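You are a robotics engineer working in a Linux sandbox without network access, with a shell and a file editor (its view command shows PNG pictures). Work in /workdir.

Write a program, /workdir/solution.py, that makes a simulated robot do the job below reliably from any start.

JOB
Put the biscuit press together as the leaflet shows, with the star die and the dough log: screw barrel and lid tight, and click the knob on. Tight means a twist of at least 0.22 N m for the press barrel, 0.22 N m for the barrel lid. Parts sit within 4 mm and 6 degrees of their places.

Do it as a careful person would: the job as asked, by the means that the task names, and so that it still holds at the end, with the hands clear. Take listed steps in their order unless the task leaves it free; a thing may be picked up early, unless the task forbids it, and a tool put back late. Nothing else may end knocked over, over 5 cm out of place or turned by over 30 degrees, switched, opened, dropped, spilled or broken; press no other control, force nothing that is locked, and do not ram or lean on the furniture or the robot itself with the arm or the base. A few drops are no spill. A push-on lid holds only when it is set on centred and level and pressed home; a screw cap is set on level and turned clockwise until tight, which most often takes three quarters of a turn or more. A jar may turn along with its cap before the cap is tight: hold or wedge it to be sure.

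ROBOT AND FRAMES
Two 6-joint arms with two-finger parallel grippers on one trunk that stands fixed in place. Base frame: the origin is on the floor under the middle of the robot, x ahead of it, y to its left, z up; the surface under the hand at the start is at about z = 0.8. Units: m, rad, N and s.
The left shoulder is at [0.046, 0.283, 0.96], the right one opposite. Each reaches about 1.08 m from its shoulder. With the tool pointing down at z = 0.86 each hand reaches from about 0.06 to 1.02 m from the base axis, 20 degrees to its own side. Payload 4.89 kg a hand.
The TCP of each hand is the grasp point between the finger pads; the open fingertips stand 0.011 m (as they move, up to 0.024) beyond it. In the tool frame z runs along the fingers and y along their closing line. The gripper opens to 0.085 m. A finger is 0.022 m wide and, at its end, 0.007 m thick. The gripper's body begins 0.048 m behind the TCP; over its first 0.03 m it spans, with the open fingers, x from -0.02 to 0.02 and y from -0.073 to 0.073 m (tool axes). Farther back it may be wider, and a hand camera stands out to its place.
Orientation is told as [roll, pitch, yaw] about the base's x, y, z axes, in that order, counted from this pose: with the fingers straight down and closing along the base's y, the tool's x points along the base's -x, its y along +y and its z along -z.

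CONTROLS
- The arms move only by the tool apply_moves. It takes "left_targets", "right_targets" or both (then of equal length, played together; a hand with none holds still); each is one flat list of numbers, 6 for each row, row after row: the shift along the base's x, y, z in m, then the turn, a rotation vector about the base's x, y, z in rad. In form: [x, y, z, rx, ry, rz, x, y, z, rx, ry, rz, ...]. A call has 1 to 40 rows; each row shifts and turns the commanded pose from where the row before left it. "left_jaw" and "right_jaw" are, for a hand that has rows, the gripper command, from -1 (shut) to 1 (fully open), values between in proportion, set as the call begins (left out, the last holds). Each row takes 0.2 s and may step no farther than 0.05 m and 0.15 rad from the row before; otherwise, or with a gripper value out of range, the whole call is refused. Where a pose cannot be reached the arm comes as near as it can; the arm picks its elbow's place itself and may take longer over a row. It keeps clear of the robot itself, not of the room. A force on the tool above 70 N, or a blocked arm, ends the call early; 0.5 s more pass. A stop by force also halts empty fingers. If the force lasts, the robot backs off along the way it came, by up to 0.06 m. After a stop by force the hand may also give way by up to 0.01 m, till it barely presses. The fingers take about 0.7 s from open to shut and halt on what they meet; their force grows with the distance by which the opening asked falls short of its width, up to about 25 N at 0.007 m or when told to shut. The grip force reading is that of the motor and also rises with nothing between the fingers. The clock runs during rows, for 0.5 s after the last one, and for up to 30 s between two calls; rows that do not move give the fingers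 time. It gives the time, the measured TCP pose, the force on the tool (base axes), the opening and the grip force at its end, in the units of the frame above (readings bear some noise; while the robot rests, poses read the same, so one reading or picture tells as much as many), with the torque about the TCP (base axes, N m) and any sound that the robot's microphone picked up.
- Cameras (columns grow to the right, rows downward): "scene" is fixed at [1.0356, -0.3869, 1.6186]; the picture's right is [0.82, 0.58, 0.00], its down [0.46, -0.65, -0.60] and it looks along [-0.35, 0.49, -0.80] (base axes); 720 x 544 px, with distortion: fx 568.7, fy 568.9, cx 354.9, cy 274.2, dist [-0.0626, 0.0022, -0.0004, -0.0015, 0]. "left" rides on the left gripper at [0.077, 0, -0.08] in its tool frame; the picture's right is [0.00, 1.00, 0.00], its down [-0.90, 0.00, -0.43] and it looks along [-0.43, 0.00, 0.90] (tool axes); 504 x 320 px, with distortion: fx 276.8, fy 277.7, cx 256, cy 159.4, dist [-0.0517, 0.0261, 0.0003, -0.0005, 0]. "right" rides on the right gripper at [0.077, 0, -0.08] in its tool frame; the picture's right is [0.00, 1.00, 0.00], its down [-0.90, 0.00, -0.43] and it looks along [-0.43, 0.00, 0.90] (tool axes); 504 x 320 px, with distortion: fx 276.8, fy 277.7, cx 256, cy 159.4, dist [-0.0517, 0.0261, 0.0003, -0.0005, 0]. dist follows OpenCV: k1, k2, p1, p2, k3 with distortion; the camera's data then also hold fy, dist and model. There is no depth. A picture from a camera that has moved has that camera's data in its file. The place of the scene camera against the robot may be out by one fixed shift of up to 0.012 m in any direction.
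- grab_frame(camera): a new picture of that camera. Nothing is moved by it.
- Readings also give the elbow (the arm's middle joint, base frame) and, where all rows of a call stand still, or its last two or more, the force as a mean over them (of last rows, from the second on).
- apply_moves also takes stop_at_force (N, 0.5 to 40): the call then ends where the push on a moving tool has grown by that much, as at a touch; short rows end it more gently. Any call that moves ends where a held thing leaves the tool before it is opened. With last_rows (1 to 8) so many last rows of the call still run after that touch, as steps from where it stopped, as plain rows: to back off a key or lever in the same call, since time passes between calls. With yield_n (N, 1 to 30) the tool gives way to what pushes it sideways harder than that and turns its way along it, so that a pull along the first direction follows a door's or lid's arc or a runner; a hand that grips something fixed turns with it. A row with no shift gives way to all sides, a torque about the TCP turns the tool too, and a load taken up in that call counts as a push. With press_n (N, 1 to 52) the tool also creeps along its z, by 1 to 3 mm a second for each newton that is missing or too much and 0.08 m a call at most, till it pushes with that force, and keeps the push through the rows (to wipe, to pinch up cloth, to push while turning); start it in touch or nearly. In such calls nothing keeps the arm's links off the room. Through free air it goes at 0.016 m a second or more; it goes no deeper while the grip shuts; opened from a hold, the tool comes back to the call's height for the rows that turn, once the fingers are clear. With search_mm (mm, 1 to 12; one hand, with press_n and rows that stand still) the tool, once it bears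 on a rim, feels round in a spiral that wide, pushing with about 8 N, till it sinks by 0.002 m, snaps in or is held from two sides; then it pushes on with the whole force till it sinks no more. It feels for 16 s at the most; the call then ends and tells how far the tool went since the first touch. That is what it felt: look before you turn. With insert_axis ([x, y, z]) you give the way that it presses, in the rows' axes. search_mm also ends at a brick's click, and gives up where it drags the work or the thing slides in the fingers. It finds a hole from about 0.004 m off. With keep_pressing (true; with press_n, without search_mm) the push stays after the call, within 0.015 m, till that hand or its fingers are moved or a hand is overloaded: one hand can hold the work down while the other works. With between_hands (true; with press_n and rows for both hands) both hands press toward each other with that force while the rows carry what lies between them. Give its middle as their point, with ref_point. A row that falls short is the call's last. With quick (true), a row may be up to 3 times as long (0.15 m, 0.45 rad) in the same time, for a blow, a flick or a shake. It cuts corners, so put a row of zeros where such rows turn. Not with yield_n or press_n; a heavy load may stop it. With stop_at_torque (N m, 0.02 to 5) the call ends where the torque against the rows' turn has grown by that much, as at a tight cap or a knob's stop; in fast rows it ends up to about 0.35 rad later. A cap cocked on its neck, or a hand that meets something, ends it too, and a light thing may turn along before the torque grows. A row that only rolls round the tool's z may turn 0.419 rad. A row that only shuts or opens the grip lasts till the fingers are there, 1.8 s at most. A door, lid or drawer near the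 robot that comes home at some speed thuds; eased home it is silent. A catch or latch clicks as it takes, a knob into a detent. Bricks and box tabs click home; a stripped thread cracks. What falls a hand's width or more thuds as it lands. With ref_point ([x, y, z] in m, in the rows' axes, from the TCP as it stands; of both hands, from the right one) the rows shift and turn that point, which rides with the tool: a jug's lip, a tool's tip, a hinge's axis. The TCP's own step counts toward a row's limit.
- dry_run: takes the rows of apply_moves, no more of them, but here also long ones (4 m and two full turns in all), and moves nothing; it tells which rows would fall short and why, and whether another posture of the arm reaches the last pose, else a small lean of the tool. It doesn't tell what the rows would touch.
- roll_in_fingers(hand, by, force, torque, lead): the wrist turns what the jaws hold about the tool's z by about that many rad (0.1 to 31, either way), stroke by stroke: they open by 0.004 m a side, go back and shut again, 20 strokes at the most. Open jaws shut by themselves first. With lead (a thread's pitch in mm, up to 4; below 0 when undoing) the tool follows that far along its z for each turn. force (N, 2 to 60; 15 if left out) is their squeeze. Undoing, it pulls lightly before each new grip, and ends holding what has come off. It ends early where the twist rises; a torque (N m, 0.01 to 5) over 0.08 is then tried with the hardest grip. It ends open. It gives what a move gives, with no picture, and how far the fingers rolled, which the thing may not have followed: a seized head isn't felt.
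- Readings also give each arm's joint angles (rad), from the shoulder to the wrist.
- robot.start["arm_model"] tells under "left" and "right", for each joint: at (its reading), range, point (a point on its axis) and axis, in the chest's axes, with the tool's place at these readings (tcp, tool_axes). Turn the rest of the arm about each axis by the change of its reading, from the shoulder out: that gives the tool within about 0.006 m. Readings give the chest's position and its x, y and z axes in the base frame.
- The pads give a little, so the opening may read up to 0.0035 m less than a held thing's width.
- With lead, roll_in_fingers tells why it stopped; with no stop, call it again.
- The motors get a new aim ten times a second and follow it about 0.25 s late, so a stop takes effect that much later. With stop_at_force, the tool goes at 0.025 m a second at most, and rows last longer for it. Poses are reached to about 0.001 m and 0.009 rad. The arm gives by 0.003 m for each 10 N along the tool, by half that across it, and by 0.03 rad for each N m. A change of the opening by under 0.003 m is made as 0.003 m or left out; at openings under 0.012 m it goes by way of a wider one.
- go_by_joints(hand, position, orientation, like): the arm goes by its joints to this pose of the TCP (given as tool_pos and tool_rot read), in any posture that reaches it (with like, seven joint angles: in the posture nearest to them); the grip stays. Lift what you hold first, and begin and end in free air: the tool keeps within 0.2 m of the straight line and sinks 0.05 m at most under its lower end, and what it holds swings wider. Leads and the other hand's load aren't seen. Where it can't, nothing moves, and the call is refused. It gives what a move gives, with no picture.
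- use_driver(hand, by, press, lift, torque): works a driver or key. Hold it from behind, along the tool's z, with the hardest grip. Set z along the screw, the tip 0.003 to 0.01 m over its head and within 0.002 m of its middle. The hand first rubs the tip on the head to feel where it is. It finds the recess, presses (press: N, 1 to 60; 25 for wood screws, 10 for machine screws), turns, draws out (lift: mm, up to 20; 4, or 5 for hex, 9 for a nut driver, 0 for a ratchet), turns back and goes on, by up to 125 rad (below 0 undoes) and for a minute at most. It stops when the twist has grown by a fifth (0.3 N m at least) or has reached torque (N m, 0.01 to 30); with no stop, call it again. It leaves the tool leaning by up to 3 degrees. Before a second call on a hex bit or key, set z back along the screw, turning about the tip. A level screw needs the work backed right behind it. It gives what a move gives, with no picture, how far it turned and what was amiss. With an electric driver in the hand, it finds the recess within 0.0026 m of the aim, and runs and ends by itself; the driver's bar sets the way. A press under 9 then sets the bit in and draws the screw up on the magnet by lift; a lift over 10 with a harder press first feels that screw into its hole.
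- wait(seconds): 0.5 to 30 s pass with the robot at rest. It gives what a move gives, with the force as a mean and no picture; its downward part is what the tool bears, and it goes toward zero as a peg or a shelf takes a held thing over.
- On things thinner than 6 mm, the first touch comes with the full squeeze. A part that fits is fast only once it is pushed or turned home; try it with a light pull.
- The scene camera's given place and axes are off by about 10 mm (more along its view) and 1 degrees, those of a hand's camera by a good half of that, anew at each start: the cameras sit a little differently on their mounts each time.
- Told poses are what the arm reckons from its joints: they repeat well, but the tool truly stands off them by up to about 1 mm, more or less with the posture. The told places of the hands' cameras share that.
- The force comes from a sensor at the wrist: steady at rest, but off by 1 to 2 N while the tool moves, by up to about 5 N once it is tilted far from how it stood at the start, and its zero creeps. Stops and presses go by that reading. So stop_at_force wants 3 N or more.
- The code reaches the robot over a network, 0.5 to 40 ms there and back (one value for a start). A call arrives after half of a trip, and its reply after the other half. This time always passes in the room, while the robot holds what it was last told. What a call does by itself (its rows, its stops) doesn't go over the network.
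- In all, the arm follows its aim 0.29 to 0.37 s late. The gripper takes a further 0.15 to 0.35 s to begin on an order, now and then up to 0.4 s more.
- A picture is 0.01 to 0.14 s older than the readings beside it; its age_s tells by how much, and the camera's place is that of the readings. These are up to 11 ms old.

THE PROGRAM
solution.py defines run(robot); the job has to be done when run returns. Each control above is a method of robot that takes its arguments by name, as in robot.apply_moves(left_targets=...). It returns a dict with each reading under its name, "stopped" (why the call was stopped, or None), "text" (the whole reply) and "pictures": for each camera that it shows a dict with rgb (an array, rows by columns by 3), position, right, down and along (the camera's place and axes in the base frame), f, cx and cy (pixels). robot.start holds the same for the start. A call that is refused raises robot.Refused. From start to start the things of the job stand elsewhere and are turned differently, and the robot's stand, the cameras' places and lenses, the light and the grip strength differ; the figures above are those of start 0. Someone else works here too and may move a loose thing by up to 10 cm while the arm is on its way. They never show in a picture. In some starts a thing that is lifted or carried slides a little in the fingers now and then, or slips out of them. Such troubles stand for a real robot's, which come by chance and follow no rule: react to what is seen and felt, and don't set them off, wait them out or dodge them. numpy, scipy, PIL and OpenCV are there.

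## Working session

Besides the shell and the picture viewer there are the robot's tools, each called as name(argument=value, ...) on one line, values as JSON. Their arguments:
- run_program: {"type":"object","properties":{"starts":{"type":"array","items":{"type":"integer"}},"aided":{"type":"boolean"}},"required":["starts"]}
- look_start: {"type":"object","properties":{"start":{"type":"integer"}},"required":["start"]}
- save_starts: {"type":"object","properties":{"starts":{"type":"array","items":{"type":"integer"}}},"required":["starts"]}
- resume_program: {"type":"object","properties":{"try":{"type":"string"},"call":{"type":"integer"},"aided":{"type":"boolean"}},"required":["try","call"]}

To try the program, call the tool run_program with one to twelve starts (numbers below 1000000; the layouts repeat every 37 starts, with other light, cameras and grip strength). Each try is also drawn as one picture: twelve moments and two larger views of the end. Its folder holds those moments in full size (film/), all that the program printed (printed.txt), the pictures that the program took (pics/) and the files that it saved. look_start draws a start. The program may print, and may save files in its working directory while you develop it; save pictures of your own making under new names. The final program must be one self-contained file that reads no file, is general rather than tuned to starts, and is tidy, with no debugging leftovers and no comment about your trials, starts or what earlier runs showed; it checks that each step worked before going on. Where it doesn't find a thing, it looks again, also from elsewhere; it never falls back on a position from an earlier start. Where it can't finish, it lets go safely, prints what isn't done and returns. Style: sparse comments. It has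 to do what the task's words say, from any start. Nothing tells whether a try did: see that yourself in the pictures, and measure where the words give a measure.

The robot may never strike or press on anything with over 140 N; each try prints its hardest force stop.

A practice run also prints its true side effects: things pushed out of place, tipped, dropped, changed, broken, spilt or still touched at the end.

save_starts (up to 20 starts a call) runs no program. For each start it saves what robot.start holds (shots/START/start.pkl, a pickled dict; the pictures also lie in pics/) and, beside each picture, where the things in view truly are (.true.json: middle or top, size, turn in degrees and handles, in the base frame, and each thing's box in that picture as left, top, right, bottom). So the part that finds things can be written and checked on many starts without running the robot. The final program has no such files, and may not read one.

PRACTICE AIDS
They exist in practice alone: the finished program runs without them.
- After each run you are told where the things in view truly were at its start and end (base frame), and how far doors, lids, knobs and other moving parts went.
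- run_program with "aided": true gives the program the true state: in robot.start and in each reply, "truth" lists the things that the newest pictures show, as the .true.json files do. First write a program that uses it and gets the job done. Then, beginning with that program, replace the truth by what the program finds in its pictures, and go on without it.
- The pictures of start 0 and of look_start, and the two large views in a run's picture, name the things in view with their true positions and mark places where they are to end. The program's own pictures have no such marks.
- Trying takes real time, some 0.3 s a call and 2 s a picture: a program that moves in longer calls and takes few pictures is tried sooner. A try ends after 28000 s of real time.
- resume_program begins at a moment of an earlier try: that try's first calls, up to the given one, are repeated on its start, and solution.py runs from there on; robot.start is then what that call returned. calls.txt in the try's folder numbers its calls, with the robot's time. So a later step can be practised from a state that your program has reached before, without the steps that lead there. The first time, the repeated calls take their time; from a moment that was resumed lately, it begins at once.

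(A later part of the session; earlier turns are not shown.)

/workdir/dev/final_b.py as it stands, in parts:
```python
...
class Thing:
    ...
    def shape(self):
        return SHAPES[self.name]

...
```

run_program(starts=[148,153,157,158,166,167,168,174,176,181])

```text
start 148: the program ran to its end; ended at 1396 s after 495 calls; force stops 0; side effects: none; picture: runs/040_start148/film.png
truly, at the start (base frame, m): biscuit press stand middle [0.66, 0.02, 0.849], turned 90.0 degrees; star die middle [0.685, -0.16, 0.818], turned 90.0 degrees; chilled dough log middle [0.825, -0.104, 0.837], turned -128.0 degrees; press piston middle [0.773, 0.202, 0.849], turned -105.0 degrees; stop collar middle [0.796, -0.176, 0.82], turned 1.0 degrees; press barrel middle [0.615, 0.155, 0.856], turned 90.0 degrees; barrel lid middle [0.621, 0.237, 0.82], turned -97.0 degrees; press knob middle [0.758, 0.011, 0.826], turned 26.0 degrees; dough block middle [0.475, 0.309, 0.811]; weighing scale middle [0.512, -0.4, 0.858], turned -90.0 degrees; press leaflet middle [0.425, 0.01, 0.933], turned 90.0 degrees; dough block middle [0.379, 0.292, 0.811]; dough ball middle [0.653, 0.305, 0.82]; flower die middle [0.605, -0.16, 0.818], turned 90.0 degrees; dough ball middle [0.578, 0.393, 0.817]; rough dough lump middle [0.38, 0.375, 0.814]
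truly, at the end (base frame, m): biscuit press stand middle [0.66, 0.02, 0.849], turned 90.0 degrees; press piston middle [0.66, 0.019, 0.983], turned -125.0 degrees; stop collar middle [0.66, 0.02, 0.976], turned -40.0 degrees; press barrel middle [0.66, 0.02, 0.918], turned 84.0 degrees; barrel lid middle [0.66, 0.02, 0.959], turned -162.0 degrees; press knob middle [0.66, 0.019, 1.024], turned 50.0 degrees; scale tare key middle [0.384, -0.44, 0.865], slid to -0.0 (shut 0.0, open 0.002); scale power key middle [0.384, -0.491, 0.865], slid to -0.0 (shut 0.0, open 0.002); dough ball middle [0.397, 0.459, 0.819]; weighing scale middle [0.512, -0.4, 0.858], turned -90.0 degrees; dough ball middle [0.385, 0.53, 0.818]; rough dough lump middle [0.38, 0.375, 0.814]; dough ball middle [0.456, 0.517, 0.818]; dough ball middle [0.479, 0.453, 0.819]; dough ball middle [0.381, 0.612, 0.818]
truly, parts that move: scale tare key slides from 0 (shut) to 2 (open) mm: -0 at the start, -0 to -0 on the way, -0 at the end; scale power key slides from 0 (shut) to 2 (open) mm: -0 at the start, -0 to -0 on the way, -0 at the end
The press is put together.

start 153: the program ran to its end; ended at 1785 s after 625 calls; force stops 0; side effects: none; picture: runs/040_start153/film.png
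truly, at the start (base frame, m): biscuit press stand middle [0.66, -0.08, 0.849], turned 90.0 degrees; star die middle [0.709, -0.275, 0.818], turned -75.0 degrees; chilled dough log middle [0.645, -0.19, 0.837], turned 90.0 degrees; press piston middle [0.746, 0.181, 0.837], turned -162.0 degrees; stop collar middle [0.813, -0.13, 0.82], turned -148.0 degrees; press barrel middle [0.666, 0.12, 0.842], turned -37.0 degrees; barrel lid middle [0.735, 0.03, 0.82], turned 90.0 degrees; press knob middle [0.838, 0.169, 0.814], turned -98.0 degrees; flower die middle [0.605, -0.26, 0.818], turned 90.0 degrees; ribbon die middle [0.75, -0.195, 0.818], turned 90.0 degrees; weighing scale middle [0.512, -0.5, 0.858], turned -90.0 degrees; wooden biscuit press middle [0.785, -0.555, 0.843], turned -90.0 degrees; dough block middle [0.475, 0.209, 0.811]; dough ball middle [0.578, 0.293, 0.817]; dough ball middle [0.653, 0.205, 0.82]; dough ball middle [0.647, 0.283, 0.82]
truly, at the end (base frame, m): biscuit press stand middle [0.659, -0.08, 0.849], turned 83.0 degrees; press piston middle [0.659, -0.08, 0.983], turned -180.0 degrees; stop collar middle [0.659, -0.08, 0.976], turned -139.0 degrees; press barrel middle [0.659, -0.08, 0.918], turned -25.0 degrees; barrel lid middle [0.659, -0.08, 0.959], turned 88.0 degrees; press knob middle [0.659, -0.08, 1.024], turned -117.0 degrees; scale tare key middle [0.384, -0.54, 0.865], slid to -0.0 (shut 0.0, open 0.002); scale power key middle [0.384, -0.591, 0.865], slid to -0.0 (shut 0.0, open 0.002); weighing scale middle [0.512, -0.5, 0.858], turned -90.0 degrees; dough ball middle [0.385, 0.43, 0.818]; dough ball middle [0.381, 0.512, 0.818]; dough ball middle [0.456, 0.417, 0.818]; dough ball middle [0.397, 0.359, 0.819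]; dough ball middle [0.463, 0.504, 0.819]
truly, parts that move: scale tare key slides from 0 (shut) to 2 (open) mm: -0 at the start, -0 to -0 on the way, -0 at the end; scale power key slides from 0 (shut) to 2 (open) mm: -0 at the start, -0 to -0 on the way, -0 at the end
Looking again: the log has slipped out of the fingers
The press is put together.

start 157: the program ran to its end; ended at 1452 s after 526 calls; force stops 0; side effects: none; picture: runs/040_start157/film.png
truly, at the start (base frame, m): biscuit press stand middle [0.71, 0.07, 0.849], turned 90.0 degrees; star die middle [0.876, -0.112, 0.818], turned 64.0 degrees; chilled dough log middle [0.63, -0.039, 0.837], turned 7.0 degrees; press piston middle [0.635, 0.282, 0.849], turned 5.0 degrees; stop collar middle [0.878, -0.035, 0.82], turned 7.0 degrees; press barrel middle [0.649, 0.194, 0.842], turned -78.0 degrees; barrel lid middle [0.782, 0.224, 0.82], turned -166.0 degrees; press knob middle [0.879, 0.146, 0.826], turned 157.0 degrees; press leaflet middle [0.475, 0.06, 0.933], turned 89.0 degrees; dough block middle [0.524, 0.359, 0.811]; dough block middle [0.429, 0.342, 0.811]; rough dough lump middle [0.43, 0.425, 0.814]; dough ball middle [0.703, 0.355, 0.82]; weighing scale middle [0.562, -0.35, 0.858], turned -90.0 degrees; dough ball middle [0.628, 0.443, 0.817]; flower die middle [0.655, -0.11, 0.818], turned 90.0 degrees
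truly, at the end (base frame, m): biscuit press stand middle [0.709, 0.07, 0.849], turned 80.0 degrees; press piston middle [0.71, 0.07, 0.983], turned -13.0 degrees; stop collar middle [0.71, 0.071, 0.976], turned 12.0 degrees; press barrel middle [0.709, 0.07, 0.918], turned 82.0 degrees; barrel lid middle [0.709, 0.07, 0.959], turned 177.0 degrees; press knob middle [0.71, 0.07, 1.024], turned 155.0 degrees; scale power key middle [0.434, -0.441, 0.865], slid to -0.0 (shut 0.0, open 0.002); scale tare key middle [0.434, -0.39, 0.865], slid to -0.0 (shut 0.0, open 0.002); rough dough lump middle [0.43, 0.425, 0.814]; dough ball middle [0.447, 0.509, 0.819]; dough ball middle [0.435, 0.58, 0.818]
truly, parts that move: scale tare key slides from 0 (shut) to 2 (open) mm: -0 at the start, -0 to -0 on the way, -0 at the end; scale power key slides from 0 (shut) to 2 (open) mm: -0 at the start, -0 to -0 on the way, -0 at the end
The press is put together.

start 158: the program ran to its end; ended at 1782 s after 608 calls; force stops 0; side effects: none; picture: runs/040_start158/film.png
truly, at the start (base frame, m): biscuit press stand middle [0.697, 0.057, 0.849], turned 1.0 degrees; star die middle [0.825, 0.03, 0.818], turned -179.0 degrees; chilled dough log middle [0.622, -0.044, 0.837], turned -72.0 degrees; press piston middle [0.803, 0.345, 0.837], turned -6.0 degrees; stop collar middle [0.823, -0.144, 0.82], turned -158.0 degrees; press barrel middle [0.671, 0.31, 0.835], turned 86.0 degrees; barrel lid middle [0.81, 0.128, 0.82], turned 178.0 degrees; press knob middle [0.891, 0.151, 0.814], turned -15.0 degrees; dough ball middle [0.703, 0.355, 0.82]; flower die middle [0.655, -0.11, 0.818], turned 90.0 degrees; weighing scale middle [0.562, -0.35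, 0.858], turned -90.0 degrees; dough ball middle [0.697, 0.433, 0.82]; dough ball middle [0.628, 0.443, 0.817]; press leaflet middle [0.475, 0.06, 0.933], turned 90.0 degrees; dough block middle [0.525, 0.359, 0.811]; dough ball middle [0.672, 0.515, 0.819]
truly, at the end (base frame, m): biscuit press stand middle [0.697, 0.057, 0.849], turned 1.0 degrees; press piston middle [0.697, 0.057, 0.983], turned -21.0 degrees; stop collar middle [0.697, 0.056, 0.976], turned -135.0 degrees; press barrel middle [0.697, 0.057, 0.918], turned 93.0 degrees; barrel lid middle [0.697, 0.057, 0.959], turned -176.0 degrees; press knob middle [0.697, 0.057, 1.024], turned -36.0 degrees; scale power key middle [0.434, -0.441, 0.865], slid to -0.0 (shut 0.0, open 0.002); scale tare key middle [0.434, -0.39, 0.865], slid to -0.0 (shut 0.0, open 0.002); rough dough lump middle [0.43, 0.425, 0.814]; dough ball middle [0.447, 0.509, 0.819]; dough ball middle [0.435, 0.58, 0.818]
truly, parts that move: scale tare key slides from 0 (shut) to 2 (open) mm: -0 at the start, -0 to -0 on the way, -0 at the end; scale power key slides from 0 (shut) to 2 (open) mm: -0 at the start, -0 to -0 on the way, -0 at the end
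Looking again: the barrel has slipped out of the fingers
Looking again: the log has slipped out of the fingers
The press is put together.

start 166: the program ran to its end; ended at 1692 s after 579 calls; force stops 0; side effects: none; picture: runs/040_start166/film.png
truly, at the start (base frame, m): biscuit press stand middle [0.679, -0.031, 0.849], turned 8.0 degrees; star die middle [0.727, -0.257, 0.815], turned -59.0 degrees; chilled dough log middle [0.821, -0.114, 0.837], turned -40.0 degrees; press piston middle [0.755, 0.231, 0.837], turned 90.0 degrees; stop collar middle [0.808, -0.183, 0.82], turned 118.0 degrees; press barrel middle [0.641, 0.137, 0.842], turned 141.0 degrees; barrel lid middle [0.772, 0.134, 0.82], turned 75.0 degrees; press knob middle [0.814, 0.033, 0.826], turned -135.0 degrees; weighing scale middle [0.512, -0.45, 0.858], turned -90.0 degrees; flower die middle [0.605, -0.21, 0.818], turned 90.0 degrees; press leaflet middle [0.425, -0.04, 0.933], turned 90.0 degrees; scale tare key middle [0.384, -0.49, 0.865], slid to -0.0 (shut 0.0, open 0.002); dough block middle [0.475, 0.259, 0.811]; dough ball middle [0.653, 0.255, 0.82]; ribbon die middle [0.75, -0.145, 0.818], turned 90.0 degrees; wooden biscuit press middle [0.785, -0.505, 0.843], turned -90.0 degrees
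truly, at the end (base frame, m): biscuit press stand middle [0.678, -0.032, 0.849], turned 3.0 degrees; press piston middle [0.678, -0.032, 0.983], turned 67.0 degrees; stop collar middle [0.678, -0.032, 0.976], turned 59.0 degrees; press barrel middle [0.678, -0.032, 0.918], turned 46.0 degrees; barrel lid middle [0.678, -0.032, 0.959], turned 57.0 degrees; press knob middle [0.678, -0.032, 1.024], turned -153.0 degrees; scale tare key middle [0.384, -0.49, 0.865], slid to -0.0 (shut 0.0, open 0.002); scale power key middle [0.384, -0.541, 0.865], slid to -0.0 (shut 0.0, open 0.002); weighing scale middle [0.512, -0.45, 0.858], turned -90.0 degrees; dough ball middle [0.479, 0.403, 0.819]; rough dough lump middle [0.38, 0.325, 0.814]
truly, parts that move: scale tare key slides from 0 (shut) to 2 (open) mm: -0 at the start, -0 to -0 on the way, -0 at the end; scale power key slides from 0 (shut) to 2 (open) mm: -0 at the start, -0 to -0 on the way, -0 at the end
Looking again: the collar has slipped out of the fingers
The press is put together.

start 167: the program ran to its end; ended at 1484 s after 548 calls; force stops 0; side effects: none; picture: runs/040_start167/film.png
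truly, at the start (base frame, m): biscuit press stand middle [0.642, 0.051, 0.849], turned 101.0 degrees; star die middle [0.612, -0.066, 0.818], turned -76.0 degrees; chilled dough log middle [0.827, 0.005, 0.837], turned -147.0 degrees; press piston middle [0.685, 0.232, 0.849], turned 102.0 degrees; stop collar middle [0.753, -0.19, 0.82], turned -17.0 degrees; press barrel middle [0.597, 0.211, 0.841], turned 120.0 degrees; barrel lid middle [0.762, 0.113, 0.82], turned 11.0 degrees; press knob middle [0.856, -0.072, 0.814], turned -97.0 degrees; weighing scale middle [0.512, -0.4, 0.858], turned -90.0 degrees; press leaflet middle [0.425, 0.01, 0.933], turned 90.0 degrees; flower die middle [0.605, -0.16, 0.818], turned 90.0 degrees; wooden biscuit press middle [0.785, -0.455, 0.843], turned -90.0 degrees; dough block middle [0.475, 0.309, 0.811]; dough ball middle [0.653, 0.305, 0.82]; dough ball middle [0.578, 0.393, 0.817]; ribbon die middle [0.75, -0.095, 0.818], turned 90.0 degrees
truly, at the end (base frame, m): biscuit press stand middle [0.642, 0.051, 0.849], turned 101.0 degrees; press piston middle [0.643, 0.051, 0.983], turned 118.0 degrees; stop collar middle [0.643, 0.051, 0.976], turned 12.0 degrees; press barrel middle [0.642, 0.051, 0.918], turned 75.0 degrees; barrel lid middle [0.642, 0.051, 0.959], turned 16.0 degrees; press knob middle [0.643, 0.051, 1.024], turned -63.0 degrees; scale tare key middle [0.384, -0.44, 0.865], slid to -0.0 (shut 0.0, open 0.002); scale power key middle [0.384, -0.491, 0.865], slid to -0.0 (shut 0.0, open 0.002); dough ball middle [0.397, 0.459, 0.819]; weighing scale middle [0.512, -0.4, 0.858], turned -90.0 degrees; dough ball middle [0.385, 0.53, 0.818]; rough dough lump middle [0.38, 0.375, 0.814]; dough ball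 middle [0.456, 0.517, 0.818]; dough ball middle [0.479, 0.453, 0.819]; dough ball middle [0.381, 0.612, 0.818]
truly, parts that move: scale tare key slides from 0 (shut) to 2 (open) mm: -0 at the start, -0 to -0 on the way, -0 at the end; scale power key slides from 0 (shut) to 2 (open) mm: -0 at the start, -0 to -0 on the way, -0 at the end
The press is put together.

start 168: the program ran to its end; ended at 1540 s after 553 calls; force stops 0; side effects: none; picture: runs/040_start168/film.png
truly, at the start (base frame, m): biscuit press stand middle [0.61, 0.02, 0.849], turned 90.0 degrees; star die middle [0.629, -0.14, 0.818], turned 140.0 degrees; chilled dough log middle [0.778, 0.001, 0.837], turned -152.0 degrees; press piston middle [0.52, 0.232, 0.849], turned 95.0 degrees; stop collar middle [0.543, -0.084, 0.82], turned 68.0 degrees; press barrel middle [0.565, 0.155, 0.856], turned 90.0 degrees; barrel lid middle [0.71, 0.19, 0.82], turned 9.0 degrees; press knob middle [0.804, 0.062, 0.814], turned 8.0 degrees; dough ball middle [0.603, 0.305, 0.82]; dough ball middle [0.528, 0.393, 0.817]; dough ball middle [0.597, 0.383, 0.82]; dough block middle [0.424, 0.309, 0.811]; flower die middle [0.555, -0.16, 0.818], turned 90.0 degrees; dough ball middle [0.572, 0.465, 0.819]; weighing scale middle [0.462, -0.4, 0.858], turned -90.0 degrees; dough ball middle [0.429, 0.453, 0.819]
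truly, at the end (base frame, m): biscuit press stand middle [0.607, 0.022, 0.849], turned 84.0 degrees; press piston middle [0.607, 0.022, 0.983], turned 83.0 degrees; stop collar middle [0.607, 0.022, 0.976], turned 66.0 degrees; press barrel middle [0.607, 0.022, 0.918], turned 69.0 degrees; barrel lid middle [0.607, 0.022, 0.959], turned -20.0 degrees; press knob middle [0.607, 0.022, 1.024], turned -28.0 degrees; scale tare key middle [0.334, -0.44, 0.865], slid to -0.0 (shut 0.0, open 0.002); scale power key middle [0.334, -0.491, 0.865], slid to -0.0 (shut 0.0, open 0.002); weighing scale middle [0.462, -0.4, 0.858], turned -90.0 degrees; dough ball middle [0.347, 0.459, 0.819]; dough ball middle [0.429, 0.453, 0.819]; dough ball middle [0.406, 0.518, 0.818]; rough dough lump middle [0.33, 0.375, 0.814]; dough ball middle [0.495, 0.485, 0.819]; dough ball middle [0.413, 0.604, 0.819]
truly, parts that move: scale tare key slides from 0 (shut) to 2 (open) mm: -0 at the start, -0 to -0 on the way, -0 at the end; scale power key slides from 0 (shut) to 2 (open) mm: -0 at the start, -0 to -0 on the way, -0 at the end
Looking again: the knob has slipped out of the fingers
The press is put together.

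start 174: the program ran to its end; ended at 1331 s after 476 calls; force stops 0; side effects: none; picture: runs/040_start174/film.png
truly, at the start (base frame, m): biscuit press stand middle [0.71, -0.03, 0.849], turned 90.0 degrees; star die middle [0.735, -0.21, 0.818], turned 90.0 degrees; chilled dough log middle [0.864, -0.042, 0.837], turned -96.0 degrees; press piston middle [0.74, 0.178, 0.849], turned 147.0 degrees; stop collar middle [0.789, -0.208, 0.82], turned 23.0 degrees; press barrel middle [0.665, 0.105, 0.856], turned 90.0 degrees; barrel lid middle [0.825, 0.079, 0.82], turned 15.0 degrees; press knob middle [0.909, -0.108, 0.814], turned 91.0 degrees; press leaflet middle [0.463, -0.047, 0.933], turned 90.0 degrees; flower die middle [0.655, -0.21, 0.818], turned 90.0 degrees; weighing scale middle [0.562, -0.45, 0.858], turned -90.0 degrees; dough block middle [0.525, 0.259, 0.811]; dough block middle [0.429, 0.242, 0.811]; ribbon die middle [0.8, -0.145, 0.818], turned 90.0 degrees; rough dough lump middle [0.43, 0.325, 0.814]; small blue board middle [0.74, -0.03, 0.806], turned 90.0 degrees
truly, at the end (base frame, m): biscuit press stand middle [0.709, -0.03, 0.849], turned 84.0 degrees; press piston middle [0.709, -0.03, 0.983], turned 127.0 degrees; stop collar middle [0.709, -0.03, 0.976], turned 1.0 degrees; press barrel middle [0.709, -0.03, 0.918], turned 74.0 degrees; barrel lid middle [0.709, -0.03, 0.959], turned 1.0 degrees; press knob middle [0.709, -0.03, 1.024], turned 100.0 degrees; scale tare key middle [0.434, -0.49, 0.865], slid to -0.0 (shut 0.0, open 0.002); scale power key middle [0.434, -0.541, 0.865], slid to -0.0 (shut 0.0, open 0.002); dough ball middle [0.435, 0.48, 0.818]; dough ball middle [0.447,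 0.409, 0.819]; dough ball middle [0.431, 0.562, 0.818]; weighing scale middle [0.562, -0.45, 0.858], turned -90.0 degrees; dough ball middle [0.506, 0.467, 0.818]
truly, parts that move: scale tare key slides from 0 (shut) to 2 (open) mm: -0 at the start, -0 to -0 on the way, -0 at the end; scale power key slides from 0 (shut) to 2 (open) mm: -0 at the start, -0 to -0 on the way, -0 at the end
The press is put together.

start 176: the program ran to its end; ended at 1748 s after 631 calls; force stops 0; side effects: none; picture: runs/040_start176/film.png
truly, at the start (base frame, m): biscuit press stand middle [0.61, 0.02, 0.849], turned 90.0 degrees; star die middle [0.77, -0.192, 0.818], turned -91.0 degrees; chilled dough log middle [0.595, -0.09, 0.837], turned 90.0 degrees; press piston middle [0.712, 0.291, 0.837], turned 168.0 degrees; stop collar middle [0.485, -0.111, 0.811], turned -89.0 degrees; press barrel middle [0.552, 0.17, 0.842], turned 51.0 degrees; barrel lid middle [0.659, 0.178, 0.82], turned 172.0 degrees; press knob middle [0.809, 0.136, 0.814], turned -102.0 degrees; weighing scale middle [0.462, -0.4, 0.858], turned -90.0 degrees; flower die middle [0.555, -0.16, 0.818], turned 90.0 degrees; dough ball middle [0.603, 0.305, 0.82]; ribbon die middle [0.7, -0.095, 0.818], turned 90.0 degrees; dough ball middle [0.597, 0.383, 0.82]; press leaflet middle [0.377, 0.008, 0.933], turned 90.0 degrees; dough ball middle [0.528, 0.393, 0.817]; wooden biscuit press middle [0.735, -0.455, 0.843], turned -90.0 degrees
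truly, at the end (base frame, m): biscuit press stand middle [0.61, 0.019, 0.849], turned 88.0 degrees; press piston middle [0.611, 0.02, 0.983], turned 130.0 degrees; stop collar middle [0.61, 0.019, 0.976], turned -64.0 degrees; press barrel middle [0.61, 0.019, 0.918], turned -31.0 degrees; barrel lid middle [0.61, 0.019, 0.959], turned 154.0 degrees; press knob middle [0.611, 0.02, 1.024], turned -128.0 degrees; scale tare key middle [0.334, -0.44, 0.865], slid to -0.0 (shut 0.0, open 0.002); scale power key middle [0.334, -0.491, 0.865], slid to -0.0 (shut 0.0, open 0.002); weighing scale middle [0.462, -0.4, 0.858], turned -90.0 degrees; dough ball middle [0.347, 0.459, 0.819]; dough ball middle [0.429, 0.453, 0.819]; dough ball middle [0.406, 0.518, 0.818]; dough ball middle [0.335, 0.53, 0.818]; rough dough lump middle [0.33, 0.375, 0.814]; dough ball middle [0.495, 0.485, 0.819]; dough ball middle [0.331, 0.612, 0.818]
truly, parts that move: scale tare key slides from 0 (shut) to 2 (open) mm: -0 at the start, -0 to -0 on the way, -0 at the end; scale power key slides from 0 (shut) to 2 (open) mm: -0 at the start, -0 to -0 on the way, -0 at the end
Looking again: the collar has slipped out of the fingers
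The press is put together.

start 181: the program ran to its end; ended at 1365 s after 488 calls; force stops 0; side effects: none; picture: runs/040_start181/film.png
truly, at the start (base frame, m): biscuit press stand middle [0.667, 0.018, 0.849], turned 89.0 degrees; star die middle [0.688, -0.162, 0.818], turned 89.0 degrees; chilled dough log middle [0.812, -0.02, 0.837], turned 154.0 degrees; press piston middle [0.594, 0.235, 0.849], turned 175.0 degrees; stop collar middle [0.827, -0.114, 0.82], turned 2.0 degrees; press barrel middle [0.624, 0.154, 0.856], turned 89.0 degrees; barrel lid middle [0.718, 0.21, 0.82], turned 124.0 degrees; press knob middle [0.852, 0.048, 0.814], turned -62.0 degrees; dough ball middle [0.653, 0.305, 0.82]; dough ball middle [0.647, 0.383, 0.82]; dough ball middle [0.578, 0.393, 0.817]; press leaflet middle [0.437, 0.006, 0.933], turned 89.0 degrees; dough block middle [0.474, 0.309, 0.811]; flower die middle [0.608, -0.16, 0.818], turned 89.0 degrees; dough ball middle [0.622, 0.465, 0.819]; weighing scale middle [0.512, -0.4, 0.858], turned -90.0 degrees
truly, at the end (base frame, m): biscuit press stand middle [0.666, 0.019, 0.849], turned 86.0 degrees; press piston middle [0.666, 0.019, 0.983], turned 161.0 degrees; stop collar middle [0.666, 0.019, 0.976], turned 13.0 degrees; press barrel middle [0.666, 0.019, 0.918], turned 84.0 degrees; barrel lid middle [0.666, 0.019, 0.959], turned 115.0 degrees; press knob middle [0.666, 0.019, 1.024], turned -95.0 degrees; scale tare key middle [0.384, -0.44, 0.865], slid to -0.0 (shut 0.0, open 0.002); scale power key middle [0.384, -0.491, 0.865], slid to -0.0 (shut 0.0, open 0.002); dough ball middle [0.397, 0.459, 0.819]; weighing scale middle [0.512, -0.4, 0.858], turned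 -90.0 degrees; dough ball middle [0.385, 0.53, 0.818]; rough dough lump middle [0.38, 0.375, 0.814]; dough ball middle [0.456, 0.518, 0.818]; dough ball middle [0.479, 0.453, 0.819]; dough ball middle [0.381, 0.612, 0.818]
truly, parts that move: scale tare key slides from 0 (shut) to 2 (open) mm: -0 at the start, -0 to -0 on the way, -0 at the end; scale power key slides from 0 (shut) to 2 (open) mm: -0 at the start, -0 to -0 on the way, -0 at the end
The press is put together.
```

```bash
cd /workdir
md5sum solution.py dev/final_b.py runs/040_start*/solution.py | awk '{print $1}' | sort | uniq -c; ls runs/040_start148/film | tr '\n' ' '; echo
for d in runs/040_*; do echo "$(basename $d) rolls=$(grep -c roll_in $d/calls.txt) $(tr '\n' '|' < $d/printed.txt)"; done
python3 - <<'E'
import cv2,glob,numpy as np,os
tiles=[]
for d in sorted(glob.glob('/workdir/runs/040_*')):
    im=cv2.imread(d+'/film.png')[600:1000,55:585]
    f=sorted(glob.glob(d+'/film/*'))
    last=[x for x in f if 'right' not in x and 'left' not in x and 'end' not in os.path.basename(x)]
    im=cv2.imread(last[-1]) if last else im
    h,w=im.shape[:2]; im=cv2.resize(im[int(.12*h):,int(.08*w):int(.92*w)],(400,316),interpolation=cv2.INTER_AREA)
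    cv2.putText(im,d[-3:],(5,22),0,.7,(0,255,255),2); tiles.append(im)
cv2.imwrite('/workdir/view/end040.png',np.vstack([np.hstack(tiles[:5]),np.hstack(tiles[5:])]))
E
```

```text
     12 2005d7255a877e47082c53003733f2bf
00_0s.png 01_39s.png 02_70s.png 03_139s.png 04_180s.png 05_287s.png 06_372s.png 07_590s.png 08_737s.png 09_1034s.png 10_1215s.png 11_1396s.png 
040_start148 rolls=4 The press is put together.|
040_start153 rolls=4 Looking again: the log has slipped out of the fingers|The press is put together.|
040_start157 rolls=4 The press is put together.|
040_start158 rolls=4 Looking again: the barrel has slipped out of the fingers|Looking again: the log has slipped out of the fingers|The press is put together.|
040_start166 rolls=4 Looking again: the collar has slipped out of the fingers|The press is put together.|
040_start167 rolls=4 The press is put together.|
040_start168 rolls=4 Looking again: the knob has slipped out of the fingers|The press is put together.|
040_start174 rolls=4 The press is put together.|
040_start176 rolls=4 Looking again: the collar has slipped out of the fingers|The press is put together.|
040_start181 rolls=4 The press is put together.|
```

View /workdir/view/end040.png

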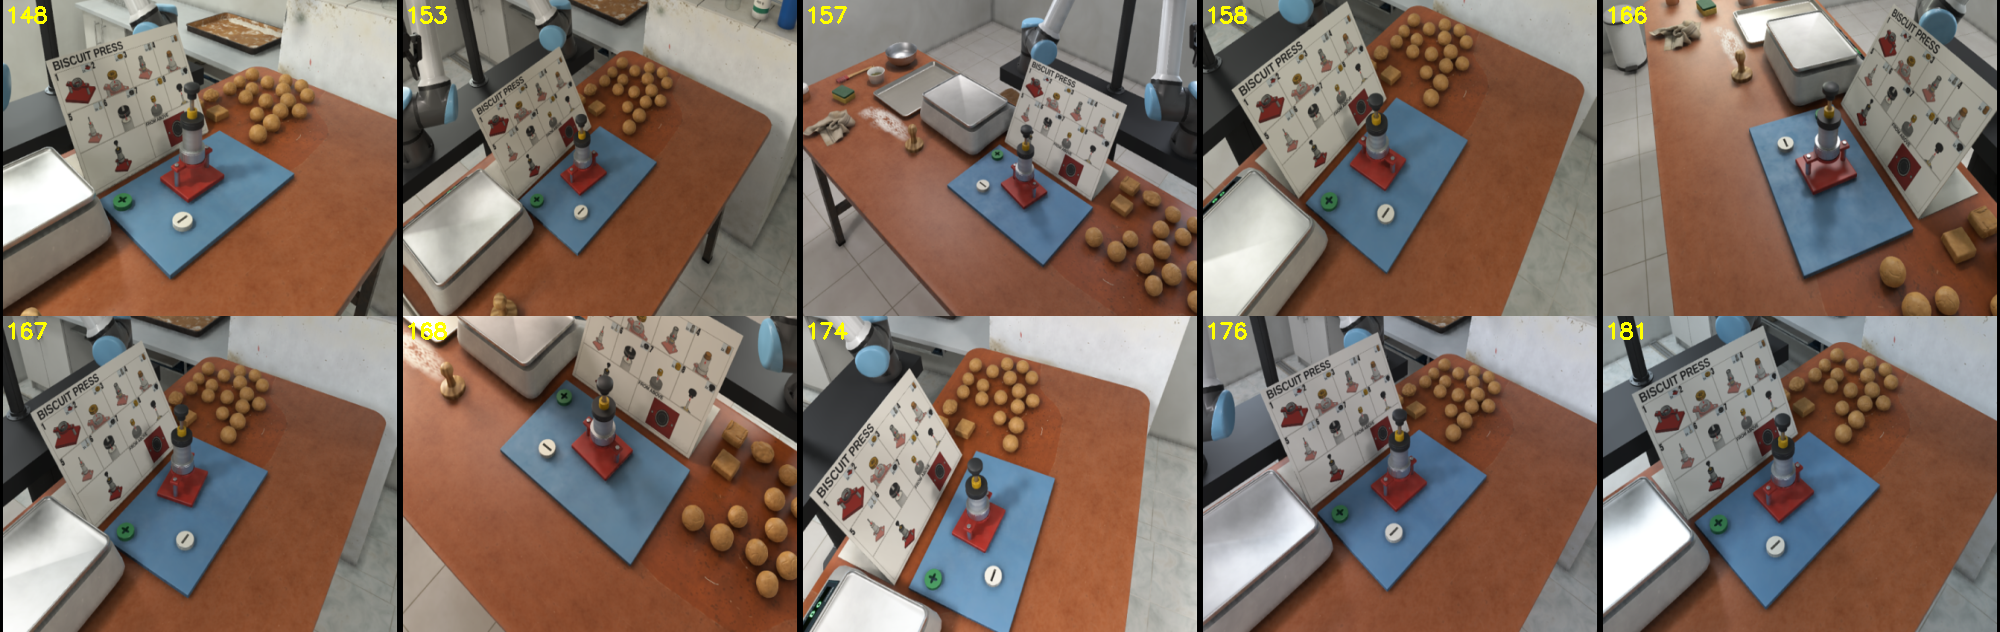

